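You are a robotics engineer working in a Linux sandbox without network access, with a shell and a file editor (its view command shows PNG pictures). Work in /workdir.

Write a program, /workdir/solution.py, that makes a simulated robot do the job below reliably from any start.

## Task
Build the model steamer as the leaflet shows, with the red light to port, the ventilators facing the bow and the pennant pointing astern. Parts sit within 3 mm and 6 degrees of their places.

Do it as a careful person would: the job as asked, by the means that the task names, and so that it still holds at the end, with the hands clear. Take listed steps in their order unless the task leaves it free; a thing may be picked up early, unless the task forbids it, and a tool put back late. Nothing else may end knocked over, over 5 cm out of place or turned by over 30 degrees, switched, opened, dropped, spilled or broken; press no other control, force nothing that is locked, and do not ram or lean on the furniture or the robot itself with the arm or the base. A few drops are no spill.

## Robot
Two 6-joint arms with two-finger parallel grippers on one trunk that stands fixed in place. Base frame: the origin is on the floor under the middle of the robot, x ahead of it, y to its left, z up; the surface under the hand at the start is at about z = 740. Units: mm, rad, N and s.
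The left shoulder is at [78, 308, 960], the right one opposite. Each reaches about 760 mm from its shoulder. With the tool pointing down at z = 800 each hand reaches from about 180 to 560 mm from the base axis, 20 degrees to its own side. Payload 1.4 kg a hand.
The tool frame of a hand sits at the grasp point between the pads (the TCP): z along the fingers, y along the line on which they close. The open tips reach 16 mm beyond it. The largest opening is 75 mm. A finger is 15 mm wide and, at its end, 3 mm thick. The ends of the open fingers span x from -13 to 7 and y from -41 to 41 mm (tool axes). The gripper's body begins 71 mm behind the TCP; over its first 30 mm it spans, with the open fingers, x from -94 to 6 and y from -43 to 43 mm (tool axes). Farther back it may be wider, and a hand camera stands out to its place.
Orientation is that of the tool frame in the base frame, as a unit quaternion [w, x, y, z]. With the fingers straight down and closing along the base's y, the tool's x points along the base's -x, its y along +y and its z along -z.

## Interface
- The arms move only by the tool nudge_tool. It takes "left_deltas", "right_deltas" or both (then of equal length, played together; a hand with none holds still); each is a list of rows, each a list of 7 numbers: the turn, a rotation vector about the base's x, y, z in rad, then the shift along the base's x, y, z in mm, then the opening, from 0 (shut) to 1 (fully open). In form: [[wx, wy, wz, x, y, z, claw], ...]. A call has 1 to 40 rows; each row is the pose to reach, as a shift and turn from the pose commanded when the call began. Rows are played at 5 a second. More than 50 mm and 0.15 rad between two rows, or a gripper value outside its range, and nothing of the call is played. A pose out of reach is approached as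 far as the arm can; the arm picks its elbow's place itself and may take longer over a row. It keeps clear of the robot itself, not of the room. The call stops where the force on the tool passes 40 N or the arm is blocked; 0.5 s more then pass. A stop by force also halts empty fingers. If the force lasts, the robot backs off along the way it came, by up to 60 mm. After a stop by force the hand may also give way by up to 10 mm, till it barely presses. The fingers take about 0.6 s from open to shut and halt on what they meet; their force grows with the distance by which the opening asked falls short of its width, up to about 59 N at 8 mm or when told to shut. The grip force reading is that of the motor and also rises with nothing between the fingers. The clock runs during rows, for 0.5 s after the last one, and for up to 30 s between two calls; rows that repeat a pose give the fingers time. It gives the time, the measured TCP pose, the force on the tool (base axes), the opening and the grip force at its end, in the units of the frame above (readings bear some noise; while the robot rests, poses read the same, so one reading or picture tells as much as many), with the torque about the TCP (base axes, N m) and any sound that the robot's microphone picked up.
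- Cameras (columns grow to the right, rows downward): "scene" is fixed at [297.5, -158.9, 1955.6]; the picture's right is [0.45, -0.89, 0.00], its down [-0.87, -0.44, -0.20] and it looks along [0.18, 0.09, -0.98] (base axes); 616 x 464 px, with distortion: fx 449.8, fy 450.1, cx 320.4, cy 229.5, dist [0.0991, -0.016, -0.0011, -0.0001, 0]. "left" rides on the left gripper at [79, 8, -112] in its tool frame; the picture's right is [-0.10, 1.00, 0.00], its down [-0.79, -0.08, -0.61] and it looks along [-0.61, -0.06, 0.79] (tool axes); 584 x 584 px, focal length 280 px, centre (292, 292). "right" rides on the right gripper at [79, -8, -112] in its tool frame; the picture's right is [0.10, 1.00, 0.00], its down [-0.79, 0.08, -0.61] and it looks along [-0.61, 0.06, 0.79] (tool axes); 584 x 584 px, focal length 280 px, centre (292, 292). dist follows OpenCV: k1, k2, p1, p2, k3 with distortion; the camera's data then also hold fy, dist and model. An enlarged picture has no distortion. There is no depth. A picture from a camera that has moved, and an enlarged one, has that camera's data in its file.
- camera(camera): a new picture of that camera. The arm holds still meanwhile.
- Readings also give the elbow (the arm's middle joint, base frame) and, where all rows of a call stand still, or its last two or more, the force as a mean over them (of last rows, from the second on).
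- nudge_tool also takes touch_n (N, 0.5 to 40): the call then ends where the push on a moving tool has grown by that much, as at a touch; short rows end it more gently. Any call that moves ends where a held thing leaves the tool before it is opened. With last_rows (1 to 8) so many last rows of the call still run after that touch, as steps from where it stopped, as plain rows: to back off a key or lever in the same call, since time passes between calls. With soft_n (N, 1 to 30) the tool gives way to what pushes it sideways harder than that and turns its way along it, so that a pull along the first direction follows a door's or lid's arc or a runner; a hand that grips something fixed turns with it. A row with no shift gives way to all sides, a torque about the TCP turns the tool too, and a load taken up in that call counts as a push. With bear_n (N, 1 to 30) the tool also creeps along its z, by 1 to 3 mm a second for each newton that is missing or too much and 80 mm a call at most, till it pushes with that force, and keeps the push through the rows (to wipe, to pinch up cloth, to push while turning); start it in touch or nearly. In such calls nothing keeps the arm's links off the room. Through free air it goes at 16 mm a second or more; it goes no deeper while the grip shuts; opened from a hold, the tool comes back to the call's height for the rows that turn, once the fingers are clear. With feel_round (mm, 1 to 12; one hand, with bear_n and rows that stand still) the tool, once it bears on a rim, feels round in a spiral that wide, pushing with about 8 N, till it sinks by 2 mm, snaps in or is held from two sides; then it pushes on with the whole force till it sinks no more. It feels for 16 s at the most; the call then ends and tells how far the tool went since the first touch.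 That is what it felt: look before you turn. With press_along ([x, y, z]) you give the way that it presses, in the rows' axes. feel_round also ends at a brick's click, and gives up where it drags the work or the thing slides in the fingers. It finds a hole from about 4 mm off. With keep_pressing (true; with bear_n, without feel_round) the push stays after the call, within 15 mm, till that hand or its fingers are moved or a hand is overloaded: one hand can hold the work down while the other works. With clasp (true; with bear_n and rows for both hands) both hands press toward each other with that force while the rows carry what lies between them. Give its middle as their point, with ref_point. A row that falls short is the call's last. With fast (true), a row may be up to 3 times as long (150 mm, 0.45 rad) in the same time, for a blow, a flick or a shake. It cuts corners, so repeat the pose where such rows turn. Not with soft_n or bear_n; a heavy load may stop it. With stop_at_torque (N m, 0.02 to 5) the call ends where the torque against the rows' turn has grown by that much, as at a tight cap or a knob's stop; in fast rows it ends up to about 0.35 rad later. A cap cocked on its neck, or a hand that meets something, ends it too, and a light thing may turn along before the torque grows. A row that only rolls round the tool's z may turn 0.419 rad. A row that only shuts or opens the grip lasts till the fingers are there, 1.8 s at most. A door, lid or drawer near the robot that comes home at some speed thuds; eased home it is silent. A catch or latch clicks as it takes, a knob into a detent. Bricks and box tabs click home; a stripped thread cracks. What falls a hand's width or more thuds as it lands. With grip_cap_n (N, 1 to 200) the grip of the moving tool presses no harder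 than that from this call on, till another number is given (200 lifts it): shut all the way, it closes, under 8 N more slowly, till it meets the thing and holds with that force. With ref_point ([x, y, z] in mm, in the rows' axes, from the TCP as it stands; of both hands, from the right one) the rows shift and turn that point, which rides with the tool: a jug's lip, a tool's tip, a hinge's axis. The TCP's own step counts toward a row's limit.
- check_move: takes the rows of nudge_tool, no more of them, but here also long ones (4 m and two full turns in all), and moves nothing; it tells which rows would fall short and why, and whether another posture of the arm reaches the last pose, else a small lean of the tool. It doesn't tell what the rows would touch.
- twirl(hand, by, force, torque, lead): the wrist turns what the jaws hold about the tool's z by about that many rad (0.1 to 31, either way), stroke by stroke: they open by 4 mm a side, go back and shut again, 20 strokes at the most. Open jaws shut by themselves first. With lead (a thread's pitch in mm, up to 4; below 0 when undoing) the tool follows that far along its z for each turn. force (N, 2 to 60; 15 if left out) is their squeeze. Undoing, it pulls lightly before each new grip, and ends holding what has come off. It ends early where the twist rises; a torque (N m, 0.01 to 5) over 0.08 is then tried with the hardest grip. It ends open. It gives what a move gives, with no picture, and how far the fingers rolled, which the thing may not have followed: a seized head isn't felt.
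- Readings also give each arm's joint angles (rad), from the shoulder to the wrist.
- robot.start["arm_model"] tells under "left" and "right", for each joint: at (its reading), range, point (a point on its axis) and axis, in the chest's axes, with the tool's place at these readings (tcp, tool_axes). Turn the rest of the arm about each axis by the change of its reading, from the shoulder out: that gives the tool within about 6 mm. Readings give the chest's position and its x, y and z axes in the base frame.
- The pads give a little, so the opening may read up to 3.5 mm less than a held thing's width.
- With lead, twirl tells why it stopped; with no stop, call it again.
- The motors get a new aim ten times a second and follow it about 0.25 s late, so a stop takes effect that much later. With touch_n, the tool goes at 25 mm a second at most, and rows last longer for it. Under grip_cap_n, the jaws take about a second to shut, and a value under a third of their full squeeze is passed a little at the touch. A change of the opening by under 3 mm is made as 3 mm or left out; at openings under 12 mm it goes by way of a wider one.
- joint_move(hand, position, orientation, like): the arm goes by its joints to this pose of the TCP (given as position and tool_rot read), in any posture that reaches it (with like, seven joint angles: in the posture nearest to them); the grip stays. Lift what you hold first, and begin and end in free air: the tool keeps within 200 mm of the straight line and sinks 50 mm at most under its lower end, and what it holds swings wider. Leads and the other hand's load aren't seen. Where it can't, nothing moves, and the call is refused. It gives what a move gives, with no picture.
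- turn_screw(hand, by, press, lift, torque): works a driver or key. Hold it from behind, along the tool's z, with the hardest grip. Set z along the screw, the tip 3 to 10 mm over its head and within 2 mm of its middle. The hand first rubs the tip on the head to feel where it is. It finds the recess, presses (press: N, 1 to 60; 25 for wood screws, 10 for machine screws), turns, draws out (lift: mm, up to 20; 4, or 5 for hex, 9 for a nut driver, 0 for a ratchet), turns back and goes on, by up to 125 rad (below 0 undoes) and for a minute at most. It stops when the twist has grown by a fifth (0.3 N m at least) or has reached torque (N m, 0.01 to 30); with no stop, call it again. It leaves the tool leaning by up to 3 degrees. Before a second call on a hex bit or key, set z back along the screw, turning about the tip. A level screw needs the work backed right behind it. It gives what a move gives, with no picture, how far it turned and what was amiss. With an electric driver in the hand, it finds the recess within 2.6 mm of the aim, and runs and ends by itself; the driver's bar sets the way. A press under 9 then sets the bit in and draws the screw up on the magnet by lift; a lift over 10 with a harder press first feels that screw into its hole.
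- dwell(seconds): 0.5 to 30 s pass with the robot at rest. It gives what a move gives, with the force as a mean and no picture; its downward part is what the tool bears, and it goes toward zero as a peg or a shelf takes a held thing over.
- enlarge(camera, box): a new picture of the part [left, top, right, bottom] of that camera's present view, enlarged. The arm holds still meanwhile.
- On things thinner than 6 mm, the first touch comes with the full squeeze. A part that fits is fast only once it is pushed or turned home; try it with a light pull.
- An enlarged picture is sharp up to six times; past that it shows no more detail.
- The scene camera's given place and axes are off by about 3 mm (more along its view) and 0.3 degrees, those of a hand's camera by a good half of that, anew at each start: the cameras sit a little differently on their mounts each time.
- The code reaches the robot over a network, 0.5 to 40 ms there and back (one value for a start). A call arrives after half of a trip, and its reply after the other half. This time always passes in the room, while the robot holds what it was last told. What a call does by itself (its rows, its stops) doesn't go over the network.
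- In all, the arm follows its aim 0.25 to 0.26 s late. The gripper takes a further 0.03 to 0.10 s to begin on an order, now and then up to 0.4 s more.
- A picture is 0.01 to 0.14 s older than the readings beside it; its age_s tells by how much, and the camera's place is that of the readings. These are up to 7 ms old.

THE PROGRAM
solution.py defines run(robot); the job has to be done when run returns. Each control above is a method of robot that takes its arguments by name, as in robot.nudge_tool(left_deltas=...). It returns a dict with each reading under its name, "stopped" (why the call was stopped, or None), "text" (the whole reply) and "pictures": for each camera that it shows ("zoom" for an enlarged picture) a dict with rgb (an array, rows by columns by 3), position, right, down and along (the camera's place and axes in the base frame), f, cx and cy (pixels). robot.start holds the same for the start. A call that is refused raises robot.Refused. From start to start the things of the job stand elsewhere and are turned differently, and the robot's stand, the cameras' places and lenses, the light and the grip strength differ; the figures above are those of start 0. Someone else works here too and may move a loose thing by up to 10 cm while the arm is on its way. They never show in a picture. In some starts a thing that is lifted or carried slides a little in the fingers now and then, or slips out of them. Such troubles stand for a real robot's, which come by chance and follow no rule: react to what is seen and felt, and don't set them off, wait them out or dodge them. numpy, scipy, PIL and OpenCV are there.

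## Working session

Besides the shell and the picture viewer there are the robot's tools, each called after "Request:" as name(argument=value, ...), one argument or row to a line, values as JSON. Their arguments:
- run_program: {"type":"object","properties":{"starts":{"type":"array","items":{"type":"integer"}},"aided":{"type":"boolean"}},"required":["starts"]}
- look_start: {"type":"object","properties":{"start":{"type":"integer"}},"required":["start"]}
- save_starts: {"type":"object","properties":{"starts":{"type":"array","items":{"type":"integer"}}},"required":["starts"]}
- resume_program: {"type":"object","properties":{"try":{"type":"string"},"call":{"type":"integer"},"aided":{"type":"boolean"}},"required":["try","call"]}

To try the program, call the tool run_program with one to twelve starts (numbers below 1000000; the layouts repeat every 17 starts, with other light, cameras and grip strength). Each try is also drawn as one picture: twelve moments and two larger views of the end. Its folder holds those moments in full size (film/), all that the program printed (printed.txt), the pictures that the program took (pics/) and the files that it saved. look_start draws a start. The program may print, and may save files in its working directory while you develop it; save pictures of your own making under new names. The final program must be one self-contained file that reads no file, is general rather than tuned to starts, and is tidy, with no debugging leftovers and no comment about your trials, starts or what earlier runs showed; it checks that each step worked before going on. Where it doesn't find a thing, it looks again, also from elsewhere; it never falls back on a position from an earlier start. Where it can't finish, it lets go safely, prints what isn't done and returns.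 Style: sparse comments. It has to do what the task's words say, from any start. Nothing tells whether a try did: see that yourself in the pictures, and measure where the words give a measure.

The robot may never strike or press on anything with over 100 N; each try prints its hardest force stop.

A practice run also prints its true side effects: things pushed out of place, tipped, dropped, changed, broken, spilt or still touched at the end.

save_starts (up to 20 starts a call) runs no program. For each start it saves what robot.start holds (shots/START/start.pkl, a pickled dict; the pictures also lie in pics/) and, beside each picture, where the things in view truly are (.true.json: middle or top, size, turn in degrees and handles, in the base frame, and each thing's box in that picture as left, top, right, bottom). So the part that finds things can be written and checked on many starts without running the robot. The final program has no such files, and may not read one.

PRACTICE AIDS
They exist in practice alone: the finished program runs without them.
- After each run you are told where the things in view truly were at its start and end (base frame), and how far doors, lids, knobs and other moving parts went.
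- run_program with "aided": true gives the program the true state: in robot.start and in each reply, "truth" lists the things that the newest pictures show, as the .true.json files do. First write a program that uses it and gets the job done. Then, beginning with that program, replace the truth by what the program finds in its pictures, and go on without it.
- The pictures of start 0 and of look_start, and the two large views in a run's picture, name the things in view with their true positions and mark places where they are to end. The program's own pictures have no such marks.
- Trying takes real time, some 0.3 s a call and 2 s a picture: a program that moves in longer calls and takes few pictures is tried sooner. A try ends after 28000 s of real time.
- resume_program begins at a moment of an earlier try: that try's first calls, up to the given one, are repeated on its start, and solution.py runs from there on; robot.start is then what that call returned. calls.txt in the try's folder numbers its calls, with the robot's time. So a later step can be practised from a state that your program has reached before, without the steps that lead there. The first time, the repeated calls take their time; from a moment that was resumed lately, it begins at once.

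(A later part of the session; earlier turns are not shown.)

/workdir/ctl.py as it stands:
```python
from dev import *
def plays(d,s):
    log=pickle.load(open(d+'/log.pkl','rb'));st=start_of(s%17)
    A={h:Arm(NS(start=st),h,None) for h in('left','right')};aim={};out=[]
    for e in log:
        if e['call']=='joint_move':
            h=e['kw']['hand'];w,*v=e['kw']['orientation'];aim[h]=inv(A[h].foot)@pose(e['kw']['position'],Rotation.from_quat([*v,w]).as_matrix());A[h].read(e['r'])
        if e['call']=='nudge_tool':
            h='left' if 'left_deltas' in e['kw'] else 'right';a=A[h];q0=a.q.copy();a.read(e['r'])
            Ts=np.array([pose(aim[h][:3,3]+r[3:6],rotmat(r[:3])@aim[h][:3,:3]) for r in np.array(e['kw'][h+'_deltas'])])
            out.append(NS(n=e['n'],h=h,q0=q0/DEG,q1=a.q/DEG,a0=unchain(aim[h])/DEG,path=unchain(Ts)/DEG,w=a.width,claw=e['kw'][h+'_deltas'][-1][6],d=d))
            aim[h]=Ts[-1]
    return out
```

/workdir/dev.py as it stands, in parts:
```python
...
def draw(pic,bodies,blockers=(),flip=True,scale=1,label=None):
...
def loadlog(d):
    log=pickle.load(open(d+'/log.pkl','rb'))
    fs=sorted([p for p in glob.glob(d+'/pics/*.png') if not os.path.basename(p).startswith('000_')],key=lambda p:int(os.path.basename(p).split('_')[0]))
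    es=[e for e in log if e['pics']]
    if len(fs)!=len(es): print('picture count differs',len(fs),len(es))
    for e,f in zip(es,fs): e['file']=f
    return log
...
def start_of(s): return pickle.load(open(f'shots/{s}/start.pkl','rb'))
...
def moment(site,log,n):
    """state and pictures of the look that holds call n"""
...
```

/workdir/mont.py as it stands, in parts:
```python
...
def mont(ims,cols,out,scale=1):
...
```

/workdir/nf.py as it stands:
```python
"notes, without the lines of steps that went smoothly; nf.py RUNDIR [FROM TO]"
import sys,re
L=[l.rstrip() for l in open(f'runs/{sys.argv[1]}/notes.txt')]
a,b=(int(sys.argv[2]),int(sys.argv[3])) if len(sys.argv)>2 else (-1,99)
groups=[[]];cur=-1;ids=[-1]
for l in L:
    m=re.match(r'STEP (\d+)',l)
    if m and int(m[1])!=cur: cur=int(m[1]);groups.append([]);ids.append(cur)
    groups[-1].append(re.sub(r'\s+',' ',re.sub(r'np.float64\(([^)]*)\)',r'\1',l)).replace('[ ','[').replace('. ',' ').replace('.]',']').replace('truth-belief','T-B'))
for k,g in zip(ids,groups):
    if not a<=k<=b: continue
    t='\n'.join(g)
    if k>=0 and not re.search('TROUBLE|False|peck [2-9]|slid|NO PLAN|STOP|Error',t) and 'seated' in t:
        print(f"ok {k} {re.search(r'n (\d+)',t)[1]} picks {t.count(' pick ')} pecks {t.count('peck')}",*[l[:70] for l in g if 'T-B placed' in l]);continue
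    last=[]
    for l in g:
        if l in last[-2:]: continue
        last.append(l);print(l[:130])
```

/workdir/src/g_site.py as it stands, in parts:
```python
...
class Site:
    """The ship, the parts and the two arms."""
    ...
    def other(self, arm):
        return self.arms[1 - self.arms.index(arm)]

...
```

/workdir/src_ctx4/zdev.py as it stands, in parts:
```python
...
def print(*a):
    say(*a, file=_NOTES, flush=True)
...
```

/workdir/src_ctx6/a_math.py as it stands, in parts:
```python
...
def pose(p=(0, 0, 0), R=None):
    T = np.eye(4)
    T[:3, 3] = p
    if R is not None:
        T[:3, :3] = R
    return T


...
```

```bash
cd /workdir && python3 nf.py 017_start12; echo; python3 nf.py 017_start16 | head -120
```

```text
ship [634.9 24.6 750 ] -89.8 0.71
fingers left 0.81 [-1.14 0.72 0.09]
fingers right 0.81 [-1.21 0.38 1.95]
survey: missing []
ok 0 44 picks 2 pecks 2
ok 1 104 picks 1 pecks 2
ok 2 141 picks 2 pecks 1
ok 3 187 picks 1 pecks 1
STEP 4 n 214 pick lifeboat l w65 t57>54 ln-8 e138/59 fr13/2 c20
 refit [(-0.25, 0.76, 2637), (-0.29, 0.29, 60)]
TROUBLE 217 the lifeboat is not where it was
STEP 4 n 217 pick lifeboat l w20 t56>55 ln32 e93/47 fr18/6 c28
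 refit [(-0.1, 0.75, 6102), (-0.1, 0.75, 5822), (-0.27, 0.14, 266)]
TROUBLE 220 the lifeboat is not where it was
look_around: missing []
STEP 4 n 225 pick lifeboat l w63 t53>56 ln-16 e135/65 fr10/8 c17
 refit [(-0.27, 0.71, 1630), (-0.56, 0.17, -1325), (-0.48, 0.09, -500)]
TROUBLE 229 the lifeboat is not where it was
STEP 4 n 229 pick lifeboat r w20 t12>6 ln0 e83/79 fr14/18 c30 ->[90 -180 0]t0
 changed [-1.99 9.4 -0.51] [0.83 0.74 -0.71]
STEP 4 n 233 pick lifeboat l w63 t50>50 ln-16 e83/52 fr2/8 c30
TROUBLE 245 the lifeboat is not between the fingers
STEP 4 n 245 pick lifeboat l w66 t48>29 ln-0 e67/73 fr12/11 c32 ->[-470 -175 -4]t77
 changed [-0.19 -0.02 -27.37] [5.9 -6.27 0.21]
STEP 4 n 248 pick lifeboat l w65 t54>54 ln-8 e87/58 fr9/2 c29
 refit [(0.03, 0.73, 19982), (0.03, 0.73, 19044), (0.03, 0.73, 18945)]
TROUBLE 251 the lifeboat is not where it was
look_around: missing []
STEP 4 n 256 pick lifeboat l w63 t53>56 ln-16 e134/65 fr10/8 c27
 refit [(-0.31, 0.72, -714), (-0.23, 0.18, 297), (-0.6, 0.17, -1345)]
TROUBLE 260 the lifeboat is not where it was
STEP 4 n 260 pick lifeboat l w66 t43>29 ln-0 e68/73 fr16/15 c33 ->[-470 -175 -4]t65
STEP 4 n 274 hold lifeboat l w65 t29>29 ln-0 e73/73 fr17/17 c0 ->[-470 -175 -4]t65
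STEP 5 n 282 pick lifeboat l w66 t5>72 ln0 e81/104 fr17/20 c8
STEP 5 n 292 hold lifeboat l w65 t75>75 ln-0 e106/106 fr20/20 c5
 slid [-2.67 -2.37 -1.47 0.5 -0.15 -0.63]
STEP 5 n 295 hold lifeboat l w65 t73>73 ln0 e105/105 fr20/20 c5
 peck 0 n2 F2.5 s0.0 lead 7 land [-0.3 -0.4] rot [0.2 -0.6 0.1] h 16 -> [0 -0.1 5.2]
 peck 1 n2 F1.5 s1.6 lead 7 land [0.2 0.1] rot [0.6 -0.4 0.2] h 12 -> [0.8 0.3 5.1]
 peck 2 n2 F1.5 s0.8 lead 7 land [1.5 0.2] rot [0.5 -1.1 0.3] h 14 -> [2.4 -0 5.9]
 peck 3 n6 F2.5 s0.0 lead 7 land [-1.2 0.9] rot [-0 4.5 -0.9] h 15 -> [-0.3 0.6 6 ]
 peck 4 n6 F1.5 s1.6 lead 7 land [-1.2 -0.2] rot [-1.3 4.7 -0.5] h 13 -> [-0.5 0.7 3.5]
 in drop 0.0 h -0.4 seen [0 1.4 -1.4 0.6 0.9 0.8]
 seated lifeboat True sup 0.74 n 370 [-0.1 0.5 -0.2 0.4 0.8 0.6]
ok 6 337 picks 1 pecks 1
STEP 7 n 366 pick ventilator r w18 t48>48 ln0 e66/70 fr20/12 c4
STEP 7 n 377 hold ventilator r w15 t49>49 ln-0 e72/72 fr12/12 c2
 slid [-8.49 -2.79 -7.57 -0.59 -0.15 1 ]
STEP 7 n 380 hold ventilator r w15 t46>46 ln-0 e61/61 fr12/12 c2
 slid [-3.55 -2.64 -3.52 0.17 -0.08 -1.52]
STEP 7 n 383 hold ventilator r w15 t47>47 ln-0 e57/57 fr12/12 c5
 orient 0.59 2091 45 True
 peck 0 n3 F2.5 s0.0 lead 10 land [-0.2 0.1] rot [0.6 -0 0.6] h 18 -> [0.2 -0.8 1.6]
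 in drop 0.0 h 1.6 seen [-0.5 1.4 -0.1 1.1 -0.4 1.6]
 seated ventilator True sup 0.68 n 285 [-0.2 -0.2 1.5 0.4 -0.1 -0.2]
ok 8 399 picks 2 pecks 2
ok 9 462 picks 1 pecks 1
ok 10 491 picks 2 pecks 1
ok 11 540 picks 2 pecks 2
ok 12 602 picks 1 pecks 1
ok 13 629 picks 1 pecks 1
ok 14 655 picks 1 pecks 1
STEP 15 n 682 pick foremast r w7 t42>42 ln0 e139/64 fr12/20 c3
 T-B lying foremast [-3.7 3 -2.1] dyaw 0 tilt 0/1 at [230 -240 76]
STEP 15 n 693 hold foremast r w7 t42>42 ln-0 e66/66 fr20/20 c3
 slid [0.39 1.63 0.75 1.77 0.6 5.3 ]
STEP 15 n 696 hold foremast r w7 t43>43 ln-0 e71/71 fr20/20 c2
 peck 0 n6 F2.5 s1.6 lead 20 land [-0.6 -0 ] rot [-0.4 1.8 -1.1] h 27 -> [-1.5 -0.7 9.8]
 in drop 0.0 h 1.7 seen [1.6 -4.7 2.1 6.8 2.5 4.6]
 T-B hover foremast [0.3 0.3 -1.7] dyaw 0 tilt 1/7 at [148 -8 163]
 peck 1 n6 F1.5 s1.6 lead 20 land [-0.9 -0.4] rot [0.9 -3.5 2.6] h 24 -> [4.4 2.5 20.9]
 T-B hover foremast [1 -1.8 -0.5] dyaw 0 tilt 1/6 at [148 -9 162]
 peck 2 n6 F2.5 s0.8 lead 20 land [0.6 0.2] rot [0.7 -3.5 3.3] h 22 -> [4.6 2.1 22 ]
STEP 15 n 733 hold foremast r w6 t46>46 ln-1 e74/74 fr20/20 c1
 peck 0 n6 F1.5 s1.6 lead 20 land [-1.4 -0.4] rot [-0.6 -0.4 4.7] h 28 -> [4.5 -0.6 18.9]
 T-B hover foremast [0.4 -1.9 -0.2] dyaw 0 tilt 4/0 at [145 -1 164]
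 peck 1 n6 F1.5 s0.0 lead 20 land [-0 -0.3] rot [-0.4 0.1 3.5] h 23 -> [1.4 0.1 19 ]
 T-B hover foremast [-0.4 -2.7 0.5] dyaw 0 tilt 5/0 at [144 -1 166]
 peck 2 n6 F2.5 s0.8 lead 20 land [1 0.4] rot [0.1 -0.3 3.1] h 24 -> [2.9 0.9 18.8]
STEP 15 n 766 hold foremast r w6 t53>53 ln-1 e75/75 fr20/20 c2
 slid [1.1 -1.1 0.63 -2.56 -0.21 9.6 ]
STEP 15 n 769 hold foremast r w6 t52>52 ln-1 e76/76 fr20/20 c2
 slid [4.78 -0.39 2.82 4.51 -1.62 0.21]
STEP 15 n 772 hold foremast r w6 t52>52 ln-0 e78/78 fr20/20 c2
 slid [-6.46 -6.76 -3.44 -1.47 3.03 9.02]
STEP 15 n 775 hold foremast r w6 t45>45 ln-2 e69/69 fr20/20 c1
 slid [-2.53 3.26 -2.89 0.2 -0.1 -3.78]
STEP 15 n 778 hold foremast r w6 t48>48 ln-2 e77/77 fr20/20 c1
 slid [5.13 -0.45 3.11 -0.54 -3.1 -4.82]
STEP 15 n 781 hold foremast r w6 t48>48 ln-0 e73/73 fr20/20 c1
 slid [2.16 3.38 0.35 0.67 -1.95 -7.7 ]
STEP 15 n 784 hold foremast r w6 t51>51 ln1 e74/74 fr20/20 c2
 slid [-13.47 6.45 -8.27 1.1 3.01 0.47]
STEP 15 n 787 hold foremast r w6 t58>58 ln-0 e87/87 fr20/20 c3
 slid [2.32 -1.71 1.42 -0.07 -0.44 -0.29]
STEP 16 n 790 hold foremast r w6 t57>56 ln-0 e80/132 fr0/20 c2 ->[230 -240 0]t0
 slid [5.73 -1.69 3.18 -1.16 -1.64 -5.98]
STEP 16 n 793 hold foremast r w6 t54>54 ln0 e125/125 fr20/20 c2 ->[230 -240 0]t0
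 T-B hover foremast [1.7 1.3 -2.2] dyaw 0 tilt 3/3 at [231 -239 100]
 peck 0 n6 F2.5 s1.6 lead 20 land [-0.8 0.1] rot [1.8 -2 -5.9] h 26 -> [-0.4 -3.4 16.2]
 in drop 0.0 h 2.0 seen [-0.4 -2.5 -0.6 0.8 -0.4 0.6]
STEP 16 n 812 pick mainmast l w10 t60>60 ln0 e60/82 fr12/20 c7
 travel lack 2.5
STEP 16 n 824 hold mainmast l w10 t62>62 ln0 e84/84 fr20/20 c3
 slid [2.07 -2.71 1.23 -1.13 -0.12 2.68]
STEP 16 n 827 hold mainmast l w10 t60>60 ln0 e82/82 fr20/20 c3
STEP 16 n 834 hold mainmast l w10 t57>57 ln0 e73/73 fr20/20 c2
 slid [1.46 2.02 1.14 -4.9 0.14 -3.59]
STEP 16 n 837 hold mainmast l w10 t59>59 ln0 e79/79 fr20/20 c3
 peck 0 n6 F2.5 s0.8 lead 20 land [-0.2 -0.1] rot [0.8 -0.2 -1.9] h 30 -> [-0.5 -0.5 8.9]
 in drop 0.0 h -1.9 seen [2.8 1.8 -1.1 -3.1 4.1 -3.6]
 peck 1 n4 F1.5 s0.0 lead 20 land [0.2 0.2] rot [2.2 0.5 -1.8] h 29 -> [-0 0.1 18.5]
 peck 2 n6 F2.5 s0.0 lead 20 land [0.3 -0.6] rot [1.9 0.5 -1.9] h 25 -> [0.2 -0.9 18.1]
STEP 16 n 871 hold mainmast l w10 t59>59 ln0 e79/79 fr20/20 c3
 slid [-0.9 -1.11 -0.78 -8.37 -0.25 -2.02]
STEP 16 n 874 hold mainmast l w10 t58>58 ln0 e78/78 fr20/20 c3
 peck 0 n4 F1.5 s1.6 lead 20 land [-0.3 0 ] rot [1.8 -0.1 -3.1] h 30 -> [-1.3 1.3 8.2]
 in drop 0.0 h -1.8 seen [-0.4 -0.8 0.2 -1.6 1.8 -10.1]
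 seated mainmast True sup 0.71 n 283 [-0.4 -0.2 -0 -0.2 -0 -4.9]
STEP 17 n 892 pick flagstaff r w6 t41>42 ln0 e124/64 fr12/20 c27 ->[145 -0 65]t0
 changed [2.45 0.54 0.4 ] [1.64 -4.87 -3.53]
STEP 17 n 896 pick flagstaff r w6 t38>42 ln0 e124/64 fr12/20 c27 ->[145 -0 65]t0
STEP 17 n 905 hold flagstaff r w6 t44>44 ln-0 e70/70 fr20/20 c1 ->[145 -0 65]t0
 peck 0 n6 F1.5 s1.6 lead 20 land [0 0.1] rot [-1.2 -1.9 0.2] h 26 -> [-0.1 0.1 10.4]
 in drop 0.0 h -3.5 seen [2.3 -1.9 -0.2 1.7 3.2 -3.1]
 peck 1 n6 F1.5 s1.6 lead 20 land [-2 -0.8] rot [1.4 -1.8 -0.4] h 21 -> [2.1 1.4 18.8]
 peck 2 n6 F2.5 s0.8 lead 20 land [-0.8 -0.5] rot [1.6 -2.8 -0.1] h 21 -> [-0.3 -0.4 18.4]
 peck 3 n6 F2.5 s1.6 lead 20 land [1.4 0.5] rot [-0.8 0.4 0.2] h 29 -> [-0.6 -0.9 4.7]
 in drop 0.0 h -3.4 seen [1.5 -1.7 -0.3 1.5 3.1 -3.2]
 peck 4 n6 F1.5 s1.6 lead 20 land [0.2 1.6] rot [0.8 -2 0.9] h 21 -> [1.1 2.2 9.6]
 in drop 0.0 h -2.7 seen [0.2 -0.3 0.1 2 3.1 -0.4]
 peck 5 n6 F2.5 s1.6 lead 20 land [-0 -0.8] rot [-0.8 -0.4 0.2] h 27 -> [0.6 -0.2 21.1]
 peck 6 n6 F1.5 s0.0 lead 20 land [-0.1 -2.3] rot [-2.3 0.8 0.3] h 23 -> [0.4 -1.6 21.1]
 peck 7 n6 F1.5 s1.6 lead 20 land [1.2 1.5] rot [-1.1 0.6 -0.3] h 23 -> [-0.8 -0 6.2]
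 in drop 0.0 h 0.3 seen [0.8 -0.9 -0.9 2.8 2 -0.3]
 peck 8 n0 F2.5 s1.6 lead 20 land [-1.5 1 ] rot [0.7 -0.4 -0.9] h 25 -> [0.2 1.9 15.9]
 in drop 0.0 h -0.6 seen [0.2 -0.5 -0.4 1.1 1.9 2.8]
STEP 17 n 999 pick flagstaff l w6 t78>78 ln0 e58/86 fr12/4 c19
 refit [(0.26, 0.15, 2209), (0.72, 0.31, 854), (0.0, 0.0, 0), (0.5, 0.37, 16584)]
TROUBLE 1004 the flagstaff is not where it was
look_around: missing []
NO PLAN flagstaff

ship [525.52 -127.3 750 ] -89.7 0.75
fingers left 0.82 [-0.84 -2.5 2.14]
fingers right 0.79 [0.6 0.69 -2.87]
survey: missing ['wheelhouse']
 T-B survey foremast [1.2 -1.3 -5.7] dyaw 0 tilt 0/1 at [230 -240 76]
 T-B survey stern cabin [-1.3 -1.9 3.3] dyaw -0 tilt 0/2 at [-262 -151 11]
ok 0 44 picks 1 pecks 1
STEP 1 n 75 pick boat deck r w26 t30>30 ln0 e88/63 fr20/20 c1
STEP 1 n 85 hold boat deck r w26 t30>30 ln-0 e63/63 fr20/20 c1
 travel lack 7.0
 peck 0 n6 F2.5 s0.0 lead 11.5 land [-0.8 -0.7] rot [-0.3 -0.2 0.1] h 14 -> [-1.2 -0.2 10.9]
 peck 1 n6 F2.5 s1.6 lead 11.5 land [-1 -0.1] rot [-0.1 0.1 -0.3] h 16 -> [-1.2 -0.1 10.5]
 peck 2 n6 F2.5 s0.8 lead 11.5 land [-0.1 -0.6] rot [-0.2 -0.2 -0.1] h 12 -> [0.5 -0.3 0.4]
 in drop 0.0 h 0.4 seen [-0.2 0.8 -0.1 -0.2 0.1 0.3]
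 seated boat deck True sup 0.83 n 310 [-0.2 0.3 -0.1 -0.2 0.2 0.1]
survey: missing []
ok 2 175 picks 2 pecks 1
ok 3 223 picks 2 pecks 1
ok 4 268 picks 1 pecks 1
ok 5 294 picks 1 pecks 1
ok 6 324 picks 2 pecks 1
STEP 7 n 367 pick ventilator r w19 t5>6 ln0 e50/71 fr20/8 c5
STEP 7 n 377 hold ventilator r w18 t10>10 ln-2 e78/78 fr12/12 c3
 peck 0 n1 F1.5 s0.8 lead 10 land [-0 -0.2] rot [0.6 -0.3 0.5] h 19 -> [0.1 0 0.7]
 in drop 0.0 h 0.7 seen [-0.1 1.7 1.2 -0 -0.1 0.5]
 seated ventilator False sup 0.65 n 283 [0.3 0.3 1.2 0.2 -0.2 2 ]
STEP 7 n 391 pick ventilator r w19 t30>30 ln0 e86/85 fr12/12 c1
STEP 7 n 400 hold ventilator r w18 t30>30 ln0 e84/84 fr12/12 c0
 peck 0 n6 F2.5 s0.8 lead 10 land [-0.7 -0.1] rot [-0.1 -1.7 0.9] h 15 -> [0.3 -1.7 10.2]
 T-B hover ventilator [-1 -2.3 0.4] dyaw -1 tilt 2/2 at [16 -40 156]
 peck 1 n6 F2.5 s0.0 lead 10 land [-0.2 -0.5] rot [-0.6 -1.5 1.5] h 16 -> [0.7 -1.6 10.3]
 T-B hover ventilator [-1.7 -1.8 0.6] dyaw -1 tilt 1/2 at [15 -39 156]
 peck 2 n6 F1.5 s0.0 lead 10 land [0.7 0.2] rot [0.1 -2.3 0.2] h 16 -> [1 -0.4 10.4]
 peck 3 n6 F2.5 s1.6 lead 10 land [0.9 -0.3] rot [-1.2 -0.4 1.1] h 19 -> [2.3 -1.8 11.1]
 T-B hover ventilator [-1 -2.1 -0.6] dyaw -1 tilt 4/1 at [15 -41 154]
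 peck 4 n4 F2.5 s0.8 lead 10 land [-1.7 0.8] rot [-0.4 -0.4 -0.4] h 15 -> [-0.6 -1.4 10.9]
 T-B hover ventilator [-1.7 -2.3 -0.3] dyaw -1 tilt 3/2 at [14 -38 156]
 peck 5 n6 F1.5 s0.8 lead 10 land [1.6 0.5] rot [-1.3 -1.3 0.6] h 17 -> [2.8 -1.3 10.8]
 T-B hover ventilator [-0.6 -1.7 -0.1] dyaw -0 tilt 5/1 at [17 -41 157]
 peck 6 n2 F2.5 s0.8 lead 10 land [-2.4 -1 ] rot [-0.8 -0.6 0.3] h 18 -> [-1.2 -3.4 11 ]
 T-B hover ventilator [-2 -1.6 -0.3] dyaw -1 tilt 6/1 at [13 -39 155]
 peck 7 n1 F1.5 s1.6 lead 10 land [-0.3 1.7] rot [-0.6 -0.7 0.5] h 16 -> [0.5 3.8 1 ]
 in drop 0.0 h 1.0 seen [3 9 0.4 -5.3 8.4 1 ]
 peck 8 n6 F1.5 s0.8 lead 10 land [2.6 -0.8] rot [0.8 5.2 -1.3] h 19 -> [4.2 -2.8 9.6]
 orient 0.61 2026 26 True
STEP 7 n 476 hold ventilator r w18 t36>36 ln2 e86/86 fr12/12 c0
 peck 0 n1 F2.5 s0.8 lead 10 land [-0.1 -0.5] rot [0.3 0.1 -0 ] h 17 -> [0.9 -3.6 10.6]
 peck 1 n3 F1.5 s1.6 lead 10 land [-0.3 0.6] rot [-0.1 0.2 0.6] h 15 -> [1.2 0.3 4.5]
 in drop 0.0 h 0.4 seen [0 1.3 1 -0.1 -0 -0.1]
 seated ventilator True sup 0.57 n 290 [-0.1 0.2 0.9 -0.4 0.2 1.1]
STEP 8 n 496 pick red light r w14 t31>31 ln8 e60/75 fr12/4 c10
STEP 8 n 507 hold red light r w13 t31>31 ln2 e75/75 fr3/3 c7
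 peck 0 n1 F1.5 s0.0 lead 8 land [-0.4 -0.4] rot [0.5 -0.2 0.1] h 17 -> [-0.8 -0.8 0.4]
 held? 0.84 19
TROUBLE 517 the red light cannot be made out in the fingers
STEP 8 n 518 hold red light r w13 t32>32 ln2 e77/77 fr3/3 c7
 orient 0.63 1788 33 True
 peck 0 n1 F2.5 s0.0 lead 8 land [0.2 -0.2] rot [1.1 -0.3 -1.5] h 18 -> [-0.1 -0.8 0.7]
 in drop 0.0 h 0.7 seen [-5.6 7.1 -3 -6.9 -1.4 9 ]
 T-B hover red light [0.1 5.6 -8.1] dyaw 0 tilt 2/8 at [67 42 129]
 peck 1 n6 F2.5 s1.6 lead 8 land [-5.8 -1.2] rot [-4.9 6.2 -4.5] h 11 -> [-5.4 -1.2 8.4]
 T-B hover red light [0.2 5.7 -7.8] dyaw 0 tilt 3/7 at [67 42 129]
 peck 2 n6 F2.5 s1.6 lead 8 land [-5.8 -1.1] rot [-4.3 5.5 -5.4] h 10 -> [-5.5 -1.1 8.3]
 peck 3 n6 F1.5 s1.6 lead 8 land [-1 -0.4] rot [4.6 -3.4 2.5] h 13 -> [-0.7 -0.8 0.8]
 in drop 0.0 h 0.8 seen [4.7 -1.4 2.4 -0.5 0 1 ]
 seated red light True sup 0.90 n 91 [-0.1 0.3 1.4 0.1 0.2 0.8]
ok 9 561 picks 1 pecks 1
STEP 10 n 588 pick binnacle l w15 t24>24 ln0 e58/78 fr11/11 c6 ->[-60 -150 0]t0
STEP 10 n 600 hold binnacle l w15 t16>16 ln1 e67/67 fr7/7 c2 ->[-60 -150 0]t0
 slid [-1.3 3.03 0.55 0.14 0.14 0.31]
STEP 10 n 603 hold binnacle l w15 t19>19 ln-1 e73/73 fr7/7 c2 ->[-60 -150 0]t0
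 slid [1.37 -4.51 -1.05 -0.18 -0.03 -0.55]
STEP 10 n 606 hold binnacle l w15 t14>14 ln1 e67/67 fr7/7 c2 ->[-60 -150 0]t0
STEP 10 n 613 pick binnacle r w15 t24>24 ln0 e101/72 fr11/12 c1
STEP 10 n 623 hold binnacle r w15 t27>27 ln2 e77/77 fr12/12 c1
 slid [-1.66 -13.31 1.97 -0.96 0.11 -1.21]
STEP 10 n 626 hold binnacle r w15 t17>17 ln0 e57/57 fr12/12 c4
 T-B hover binnacle [-0.7 1.7 -0.3] dyaw 0 tilt 8/3 at [58 1 172]
 peck 0 n6 F1.5 s1.6 lead 8 land [-0.4 -0.5] rot [1.9 0.6 -1.5] h 15 -> [1.8 -0 3.5]
 in drop 3 h 3.5 seen [0.3 0.4 -2 -0.4 -0.1 3.5]
 orient 0.6 2419 28 True
 seated binnacle True sup 0.71 n 203 [-0.4 0.3 0.7 -0.1 -0.2 0.5]
ok 11 645 picks 1 pecks 1
STEP 12 n 669 pick hatch cover l w46 t48>48 ln0 e112/56 fr13/20 c5
STEP 12 n 681 hold hatch cover l w46 t48>48 ln0 e56/56 fr14/14 c3
 slid [1.18 5.01 0.56 1.83 -0.48 -0.66]
STEP 12 n 684 hold hatch cover l w46 t53>53 ln0 e64/64 fr16/16 c2
 slid [-3.76 -0.04 -2.56 0.41 1 -0.54]
STEP 12 n 687 hold hatch cover l w46 t53>53 ln0 e56/56 fr16/16 c3
 slid [1.53 -4.65 1.45 -1.43 -0.45 0.2 ]
STEP 12 n 690 hold hatch cover l w46 t49>49 ln-0 e54/54 fr14/14 c4
 peck 0 n6 F1.5 s1.6 lead 6.6 land [0.2 -0 ] rot [-0.1 0.7 -0.2] h 10 -> [-0.5 -0.7 5.2]
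 peck 1 n6 F2.5 s0.8 lead 6.6 land [-0.7 -0.1] rot [-0.4 0.2 -0.1] h 10 -> [-1.1 -0.7 4.9]
 peck 2 n6 F2.5 s0.8 lead 6.6 land [-0.4 1.4] rot [-0.3 -0.9 0 ] h 8 -> [-0.7 -0.3 5.4]
 peck 3 n6 F1.5 s1.6 lead 6.6 land [0.2 -1.6] rot [-1.6 -1.3 0.2] h 13 -> [-0.7 -1.2 3.6]
 in drop 0.0 h -0.5 seen [5 -0 0.5 0.3 0.7 -0.8]
 seated hatch cover True sup 0.69 n 589 [-0.1 0.1 0.1 0.3 -0.4 -0.3]
ok 13 736 picks 1 pecks 1
ok 14 763 picks 1 pecks 2
ok 15 798 picks 1 pecks 1
ok 16 827 picks 1 pecks 1
STEP 17 n 861 pick flagstaff r w6 t2>0 ln0 e132/138 fr18/18 c15 ->[230 -240 0]t0
 travel lack 3.2
STEP 17 n 871 hold flagstaff r w6 t3>3 ln-1 e136/136 fr20/20 c0 ->[230 -240 0]t0
 travel lack 2.7
 slid [0.45 3.17 0.31 1.43 0.04 -2.5 ]
STEP 17 n 874 hold flagstaff r w6 t0>0 ln-0 e138/138 fr17/17 c0 ->[230 -240 0]t0
 peck 0 n3 F1.5 s0.0 lead 20 land [-0.3 -0 ] rot [-0.8 -1 -0.9] h 27 -> [-3.1 0.7 12.9]
 in drop 0.0 h -3.8 seen [-0.7 -0 -0.1 -2.7 -0.6 -3.9]
STEP 17 n 889 pick flagstaff l w6 t66>66 ln0 e56/72 fr20/20 c10
STEP 17 n 903 hold flagstaff l w6 t58>58 ln0 e70/70 fr20/20 c3
 slid [-3.58 5.29 -1.71 3.89 0.23 -3.4 ]
STEP 17 n 906 hold flagstaff l w6 t63>63 ln0 e65/65 fr20/20 c4
 slid [-2.99 0.87 -1.48 -0.08 0.07 -1.31]
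STEP 17 n 909 hold flagstaff l w6 t64>64 ln3 e64/64 fr20/20 c5
 peck 0 n6 F2.5 s1.6 lead 16 land [-0.9 0.1] rot [-0.4 -2.3 -2 ] h 19 -> [-1.4 -3.2 14.4]
 peck 1 n6 F1.5 s0.0 lead 16 land [0.9 -0.2] rot [-0.6 -4.3 -1.7] h 19 -> [-0.1 -0 14.3]
 peck 2 n6 F1.5 s1.6 lead 16 land [0 0.4] rot [-0.5 -4.7 -0.5] h 17 -> [0.6 -1.4 13.9]
 peck 3 n4 F1.5 s1.6 lead 16 land [-0 -1.6] rot [1.6 -1 1.2] h 24 -> [-1.8 -4.1 13.8]
 peck 4 n6 F2.5 s1.6 lead 16 land [-0.3 2.1] rot [2.7 -1.7 2.3] h 22 -> [-0.2 -0 14 ]
```

```bash
cd /workdir && cat t50.py; cat t44.py; python3 - <<'E'
import pickle,numpy as np
np.set_printoptions(suppress=True,precision=1,linewidth=190)
for s in (0,2,5,9,12,16):
    log=pickle.load(open(f'runs/017_start{s}/log.pkl','rb'))
    for e in log:
        if e.get('tag')=='pick' and (e['cap']!=200 or e['name']=='saloon'): print(s,e['at'],e['name'],'cap',e['cap'],'lean %.0f'%np.degrees(np.arcsin(e['lean'])),'w %.1f/%.1f'%(e['width'],e['expected']),e['off'])
E
```

```text
from dev import *
from ctl import plays
d=sys.argv[1];a,b=int(sys.argv[2]),int(sys.argv[3])
log=pickle.load(open(d+'/log.pkl','rb'))
st=start_of(int(d.split('start')[1])%17)
def qof(r,hand):
    j,s=r[hand+'_joint angles'],-(1 if hand=='left' else -1)
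    return np.array([s*j[0],j[1],j[3],j[4],s*(j[5]-math.pi/2),s*j[6]])
arms={h:Arm(NS(start=st),h,None) for h in('left','right')}
for e in log:
    if e['call']=='joint_move':
        A=arms[e['kw']['hand']];w,x,y,z=e['kw']['orientation'];A.aim=unchain(inv(A.foot)@pose(e['kw']['position'],Rotation.from_quat([x,y,z,w]).as_matrix()));A.read(e['r'])
    if e['call']=='nudge_tool':
        h='left' if 'left_deltas' in e['kw'] else 'right';A=arms[h];T=chain(A.aim)[0];q0=A.q.copy()
        qs=np.array([unchain(pose(T[:3,3]+r[3:6],rotmat(r[:3])@T[:3,:3])) for r in np.array(e['kw'][h+'_deltas'])])
        A.read(e['r']);A.aim=qs[-1]
        if a<=e['n']<=b:
            ext=qs[np.abs(qs-q0).argmax(0),np.arange(6)]-q0
            print(e['n'],len(qs),'want',(qs[-1]-q0)/DEG,'got',(A.q-q0)/DEG,'dp',(chain(A.q)[0]-chain(q0)[0])[:3,3].round(1),'F',np.round(e['r'][h+'_ft_force']),('q',(A.q/DEG).round()) if e['n']==a else '')
from dev import *
d=sys.argv[1];log=loadlog(d);ns=[int(a) for a in sys.argv[3:]]
es=[e for e in log if e['pics'] and e['pics']!=['left'] and e['pics']!=['right']]
ims=[]
for n in ns:
    e=min(es,key=lambda e:abs(e['n']-n));im=cv2.imread(e['file']);im=(255*(im/255.)**.75).astype('u1')[::-1,::-1].copy();cv2.putText(im,str(e['n']),(5,25),0,.8,(0,255,255),2);ims.append(im)
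mont(ims,3,'v/m.png',float(sys.argv[2]))
0 68 saloon cap 8 lean 12 w 58.8/58.8 [-0.1 -0.   0.2 -0.4  0.7 -1.1]
0 167 saloon cap 16 lean 12 w 58.3/58.3 [-0.   0.3  0.2  1.3  0.7 -0.5]
2 59 saloon cap 16 lean -12 w 59.2/59.2 [ 0.2  0.1  0.1 -0.2 -1.7  1. ]
2 197 lifeboat cap 30 lean -16 w 14.3/63.0 [-0.3 -0.2 -0.   0.3  0.6 -1.7]
2 210 lifeboat cap 30 lean -24 w 18.6/20.1 [ 0.   0.2  0.2  0.2  1.  -0.4]
2 235 lifeboat cap 30 lean 8 w 18.6/20.0 [ 0.3 -0.2  0.2  1.3 -1.5 -0. ]
2 335 red light cap 30 lean 8 w 12.7/13.8 [-0.1 -0.2 -0.2  0.   1.2  0.5]
2 543 hatch cover cap 16 lean 6 w 45.6/46.7 [ 0.6 -0.4  0.   0.7 -0.7  0.5]
2 566 hatch cover cap 30 lean -6 w 45.9/46.7 [ 0.   0.1 -0.1  0.7 -0.4  0.8]
2 591 hatch cover cap 30 lean 6 w 45.9/46.8 [ 0.3  0.  -0.1 -0.5 -1.3  0.9]
5 51 saloon cap 8 lean -12 w 59.0/58.9 [-0.3  0.1 -0.3 -0.7  1.6 -0.2]
5 78 saloon cap 200 lean 0 w 56.5/57.5 [-0.1  0.2  0.2 -0.9 -0.2 -0.8]
5 247 lifeboat cap 30 lean -16 w 19.1/61.7 [-0.1 -0.2  0.1  0.  -0.2 -1.6]
5 274 lifeboat cap 16 lean 24 w 18.7/20.2 [-0.3  0.2 -0.2  0.6 -1.2 -0.4]
9 54 saloon cap 8 lean -18 w 60.8/60.8 [-0.5  0.3 -0.6  0.8  0.4 -2. ]
9 133 saloon cap 8 lean -18 w 60.7/60.4 [-0.3  0.1 -0.4 -1.2  1.7 -0.2]
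9 200 saloon cap 8 lean -12 w 59.7/58.9 [ 1.2 -1.1  0.1  1.2  0.1 -0.2]
9 432 lifeboat cap 16 lean -8 w 64.2/65.4 [-0.6 -1.1  0.1  0.4 -0.7 -0.5]
9 466 lifeboat cap 16 lean -8 w 18.9/20.0 [-0.7 -0.7  0.2  0.6 -2.4  3.3]
12 50 saloon cap 200 lean 0 w 55.7/56.4 [-0.1  0.1  0.1  0.2  1.8 -0. ]
12 72 saloon cap 200 lean 0 w 61.1/62.5 [-0.1  0.1 -0.2 -0.1  1.  -1.1]
12 243 lifeboat cap 16 lean -16 w 18.2/62.6 [-0.  -0.4 -0.4 -0.8 -0.7 -1. ]
12 410 red light cap 8 lean 16 w 12.3/14.9 [ 0.1  0.  -0.1  1.   0.8  1.6]
12 611 hatch cover cap 8 lean 19 w 33.8/34.8 [-0.  -0.4 -0.1  1.  -1.  -0.4]
12 636 hatch cover cap 16 lean 6 w 33.8/34.6 [ 0.3 -0.3  0.   1.1 -0.4 -1.2]
16 51 saloon cap 8 lean -6 w 57.2/57.5 [-0.4 -0.   0.1  0.2 -0.5 -0.2]
16 276 lifeboat cap 8 lean -16 w 19.1/20.2 [ 0.3 -0.3 -0.3  0.4 -0.3  1.2]
16 504 red light cap 16 lean 8 w 12.6/13.8 [-0.3 -0.7 -0.3 -0.2 -0.4 -0.4]
```

```bash
cd /workdir && python3 - <<'E'
import pickle,numpy as np
np.set_printoptions(suppress=True,precision=1,linewidth=190)
for r in ('017_start0','014_start0'):
    log=pickle.load(open(f'runs/{r}/log.pkl','rb'))
    for e in log:
        if e.get('tag')=='orient' and e['at']<62: print(r,e['at'],'%.2f'%e['support'],e['count'],round(e['surprise']),e['x']/np.r_[[np.pi/180]*3,1,1,1],e['good'])
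E
```

```text
017_start0 13 0.78 863 5 [ -4.    0.8   6.2  -0.7 -11.2   0.4] True
017_start0 17 0.72 824 3 [ 0.2 -0.3 -0.2 -1.7  2.   1.4] True
017_start0 21 0.76 720 5 [ 0.1  0.3  0.1  0.4  1.  -1. ] True
017_start0 26 0.71 932 1 [ 0.   0.1  0.  -0.7  0.9 -1.1] True
017_start0 32 0.49 886 1 [ -0.8   3.    1.8 -21.6 -10.7  -7.8] True
017_start0 36 0.54 768 29 [ 0.3  1.2 -0.7  2.6  7.7 -5.7] False
017_start0 40 0.67 688 53 [  0.2   1.6  -0.8   3.2   7.2 -10.1] True
017_start0 44 0.36 849 33 [-1.2  0.5  0.1  3.  -4.8 -6. ] False
017_start0 48 0.24 559 8 [-0.4  0.4  0.1  4.1  0.4 -5.7] False
017_start0 53 0.61 848 4 [-0.1  0.1 -0.  -2.1 -0.9  0.3] True
017_start0 57 0.74 918 11 [ 0.1  0.2  0.   2.4 -0.3  0.7] True
017_start0 61 0.64 1087 4 [-0.1  0.1 -0.3 -1.3 -0.5  0.4] True
014_start0 13 0.79 869 5 [ -3.9   0.8   6.2  -1.2 -11.4   0.2] True
014_start0 17 0.71 826 3 [ 0.1 -0.3  0.1 -1.1  3.2  1.5] True
014_start0 21 0.75 728 6 [ 0.2  0.3 -0.1  0.3 -0.2 -1.3] True
014_start0 25 0.71 932 1 [ 0.   0.1 -0.2 -1.3 -0.8 -0.5] True
014_start0 31 0.65 868 2 [ -1.8   4.    1.1 -20.   -8.2 -10.9] True
014_start0 35 0.79 825 2 [ 0.   0.4 -0.   3.3 -0.6 -2.4] True
014_start0 39 0.68 800 10 [-0.3  0.3  0.1 -1.  -2.1 -1. ] True
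014_start0 43 0.60 919 15 [-0.6  0.3 -0.2  2.6 -6.3 -3. ] True
014_start0 47 0.60 590 22 [ 0.2 -0.1 -0.1 -3.3  0.5  4.7] True
014_start0 50 0.62 586 7 [-0.2  0.1 -0.3  0.9 -1.4  0. ] True
```

```bash
cd /workdir && export OMP_NUM_THREADS=1 OPENBLAS_NUM_THREADS=1; cat > t56.py <<'E'
"t56 RUN SCALE N...: belief drawn on the pictures of the looks that hold these calls (w: wide only, z: zoom only)"
from dev import *
d='runs/'+sys.argv[1];log=loadlog(d);site=Site(NS(start=start_of(int(d.split('start')[1])%17)));ims=[]
es=[e for e in log if e['call']!='mark']
for a in sys.argv[3:]:
    n=int(a.rstrip('wzp'));arm,pics=moment(site,log,n)
    bodies=[(site.slipway,site.ship)]+[(p.shape,arm.pose()@arm.grip if p is arm.held else p.T) for p in site.parts if p is not site.other(arm).held]
    for p in pics[:1] if 'w' in a else pics[-1:] if 'z' in a else pics:
        ims.append(draw(p,[] if 'p' in a else bodies,[(site.belly,site.ship,0)],label=a))
mont(ims,3 if len(ims)!=4 else 2,'v/m.png',float(sys.argv[2]))
E
python3 t56.py 017_start0 0.9 33w 37w 47 
```

```text
(no output)
```

View /workdir/v/m.png

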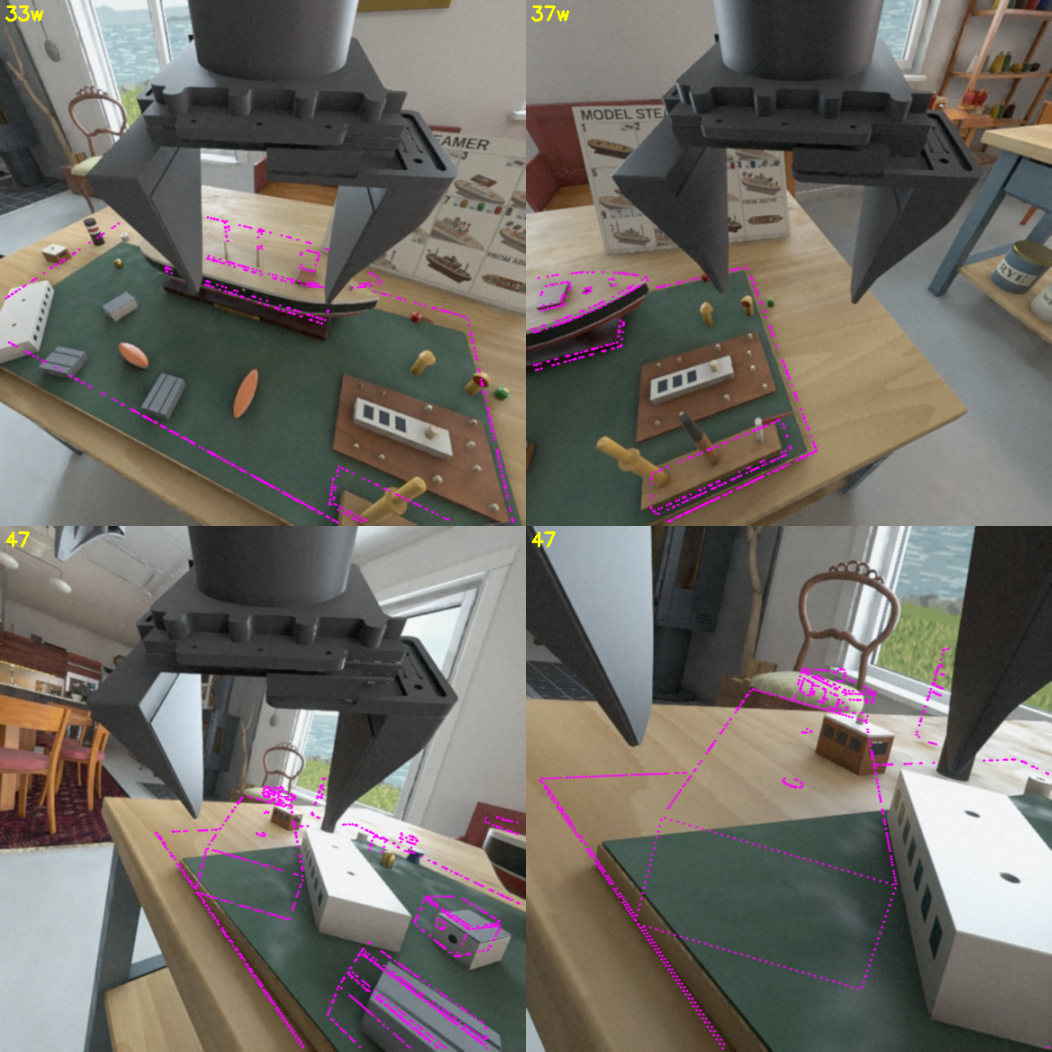

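```bash
cd /workdir && export OMP_NUM_THREADS=1 OPENBLAS_NUM_THREADS=1; python3 t50.py runs/017_start5 138 153 | cut -c1-190; echo; python3 t50.py runs/017_start5 386 397 | cut -c1-190
```

```text
138 5 want [-0.37  0.38  1.01 -2.01 -0.19  0.16] got [-0.14  0.56  1.11 -1.04  0.02  0.09] dp [ -0.3  -1.9 -10.6] F [-7. -4. -2.] ('q', array([30., 47., 63., 26., -0.,  1.]))
141 5 want [-0.    0.   -0.   -1.53  0.74 -0.39] got [ 0.08 -0.03 -0.01 -0.83  0.88 -0.24] dp [ 3.6 -0.1  2.3] F [-2. -2. -1.] 
142 4 want [-0.   0.  -0.  -0.7  0.  -0. ] got [-0.05 -0.03  0.32 -0.2  -0.09  0.04] dp [-0.4 -0.4 -1.4] F [-5. -3. -1.] 
143 4 want [-0.    0.   -0.   -0.83  0.   -0.22] got [-0.07  0.01  0.01  0.   -0.01 -0.21] dp [ 0.4 -0.8 -0.2] F [-6. -4. -1.] 
144 4 want [-0.    0.   -0.   -0.84  0.   -0.  ] got [ 0.02 -0.02  0.07 -0.25  0.03 -0.01] dp [0.5 0.4 0.4] F [-2.  0.  0.] 
145 4 want [-0.    0.   -0.   -0.65  0.    0.1 ] got [ 0.1  -0.01  0.03  0.02  0.12  0.21] dp [-0.6  0.6 -0.1] F [-2. -1. -0.] 
146 4 want [-0.    0.   -0.   -0.69  0.    0.11] got [ 0.07 -0.05  0.04 -0.07 -0.03  0.32] dp [-0.4  1.   0.4] F [ 3.  1. -0.] 
147 13 want [-0.    1.25 -0.    0.    0.   -0.  ] got [ 0.01  0.95 -0.14 -0.33  0.01  0.02] dp [ 0.6  0.5 -7.9] F [ 1. -0. -0.] 
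148 6 want [-0. -1. -0.  0.  0. -0.] got [-0.01 -0.33  0.53 -0.41  0.09 -0.03] dp [-0.1 -0.5  0.8] F [8. 4. 1.] 
149 5 want [-0.   -0.78 -0.   -0.31  0.   -0.17] got [-0.03  0.08 -0.03 -0.01 -0.03 -0.12] dp [ 0.2 -0.2 -0.6] F [ 3.  2. -0.] 
150 5 want [-0.   -0.84 -0.   -0.26  0.   -0.  ] got [ 0.04 -0.06  0.1  -0.13  0.    0.01] dp [-0.1  0.4  0.3] F [ 3.  2. -1.] 
151 5 want [-0.   -0.82 -0.   -0.24  0.   -0.11] got [ 0.04  0.   -0.03  0.08 -0.05 -0.19] dp [-0.3  0.3  0. ] F [ 1.  1. -1.] 
152 5 want [-0.   -0.81 -0.   -0.29  0.   -0.26] got [ 0.02 -0.03  0.12 -0.13 -0.01 -0.19] dp [-0.1  0.1 -0.2] F [ 2.  1. -0.] 
153 5 want [-0.   -0.83 -0.   -0.29  0.   -0.25] got [ 0.02 -0.07  0.11 -0.07 -0.03 -0.11] dp [-0.2  0.1  0.1] F [-0.  0. -1.] 

387 7 want [ 0.54  0.78  2.42 -4.45 -0.23  1.57] got [ 0.03  0.52  1.98 -4.12  0.06  1.19] dp [ 3.7  2.2 -8.8] F [3. 0. 2.] 
390 6 want [ 0.    1.21 -0.   -2.3  -2.75  1.15] got [-0.4   0.95 -0.09 -2.35 -2.15  0.92] dp [ 2.8  2.3 -1.3] F [ 2. -1.  1.] 
391 4 want [ 0.    0.46 -0.   -0.29 -0.66  0.59] got [-0.15  0.08 -0.   -0.45 -0.    0.32] dp [ 1.6 -1.   0.3] F [-1.  0. -0.] 
392 4 want [ 0.    0.46 -0.    0.   -1.1   0.44] got [-0.04  0.13 -0.13 -0.15 -0.48  0.07] dp [-0.1  0.7  0.3] F [1. 0. 0.] 
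393 4 want [ 0.    0.46 -0.    0.   -0.72  0.78] got [-0.05  0.26 -0.3   0.12 -0.13  0.29] dp [ 0.3 -0.1 -0.8] F [-5. -2.  1.] 
394 4 want [ 0.    0.38 -0.    0.   -0.71  0.85] got [-0.04  0.12 -0.11  0.01 -0.17  0.3 ] dp [-0.1  0.1 -0.4] F [-5. -2.  1.] 
395 4 want [ 0.    0.34 -0.    0.   -0.64  0.76] got [ 0.01 -0.07  0.16 -0.22 -0.12  0.3 ] dp [-0.4  0.5  0.4] F [ 1. -0.  1.] 
396 21 want [ 0.    1.79 -0.    0.   -0.   -0.  ] got [-0.27  2.08  0.05 -0.72  0.81 -0.17] dp [  3.   -4.3 -21.6] F [3. 1. 0.] 
397 8 want [ 0.  -1.6 -0.   0.  -0.  -0. ] got [-0.05 -1.17  0.41 -0.    0.09 -0.15] dp [ 0.3 -0.8  9.6] F [ 3.  0. -1.] 
```

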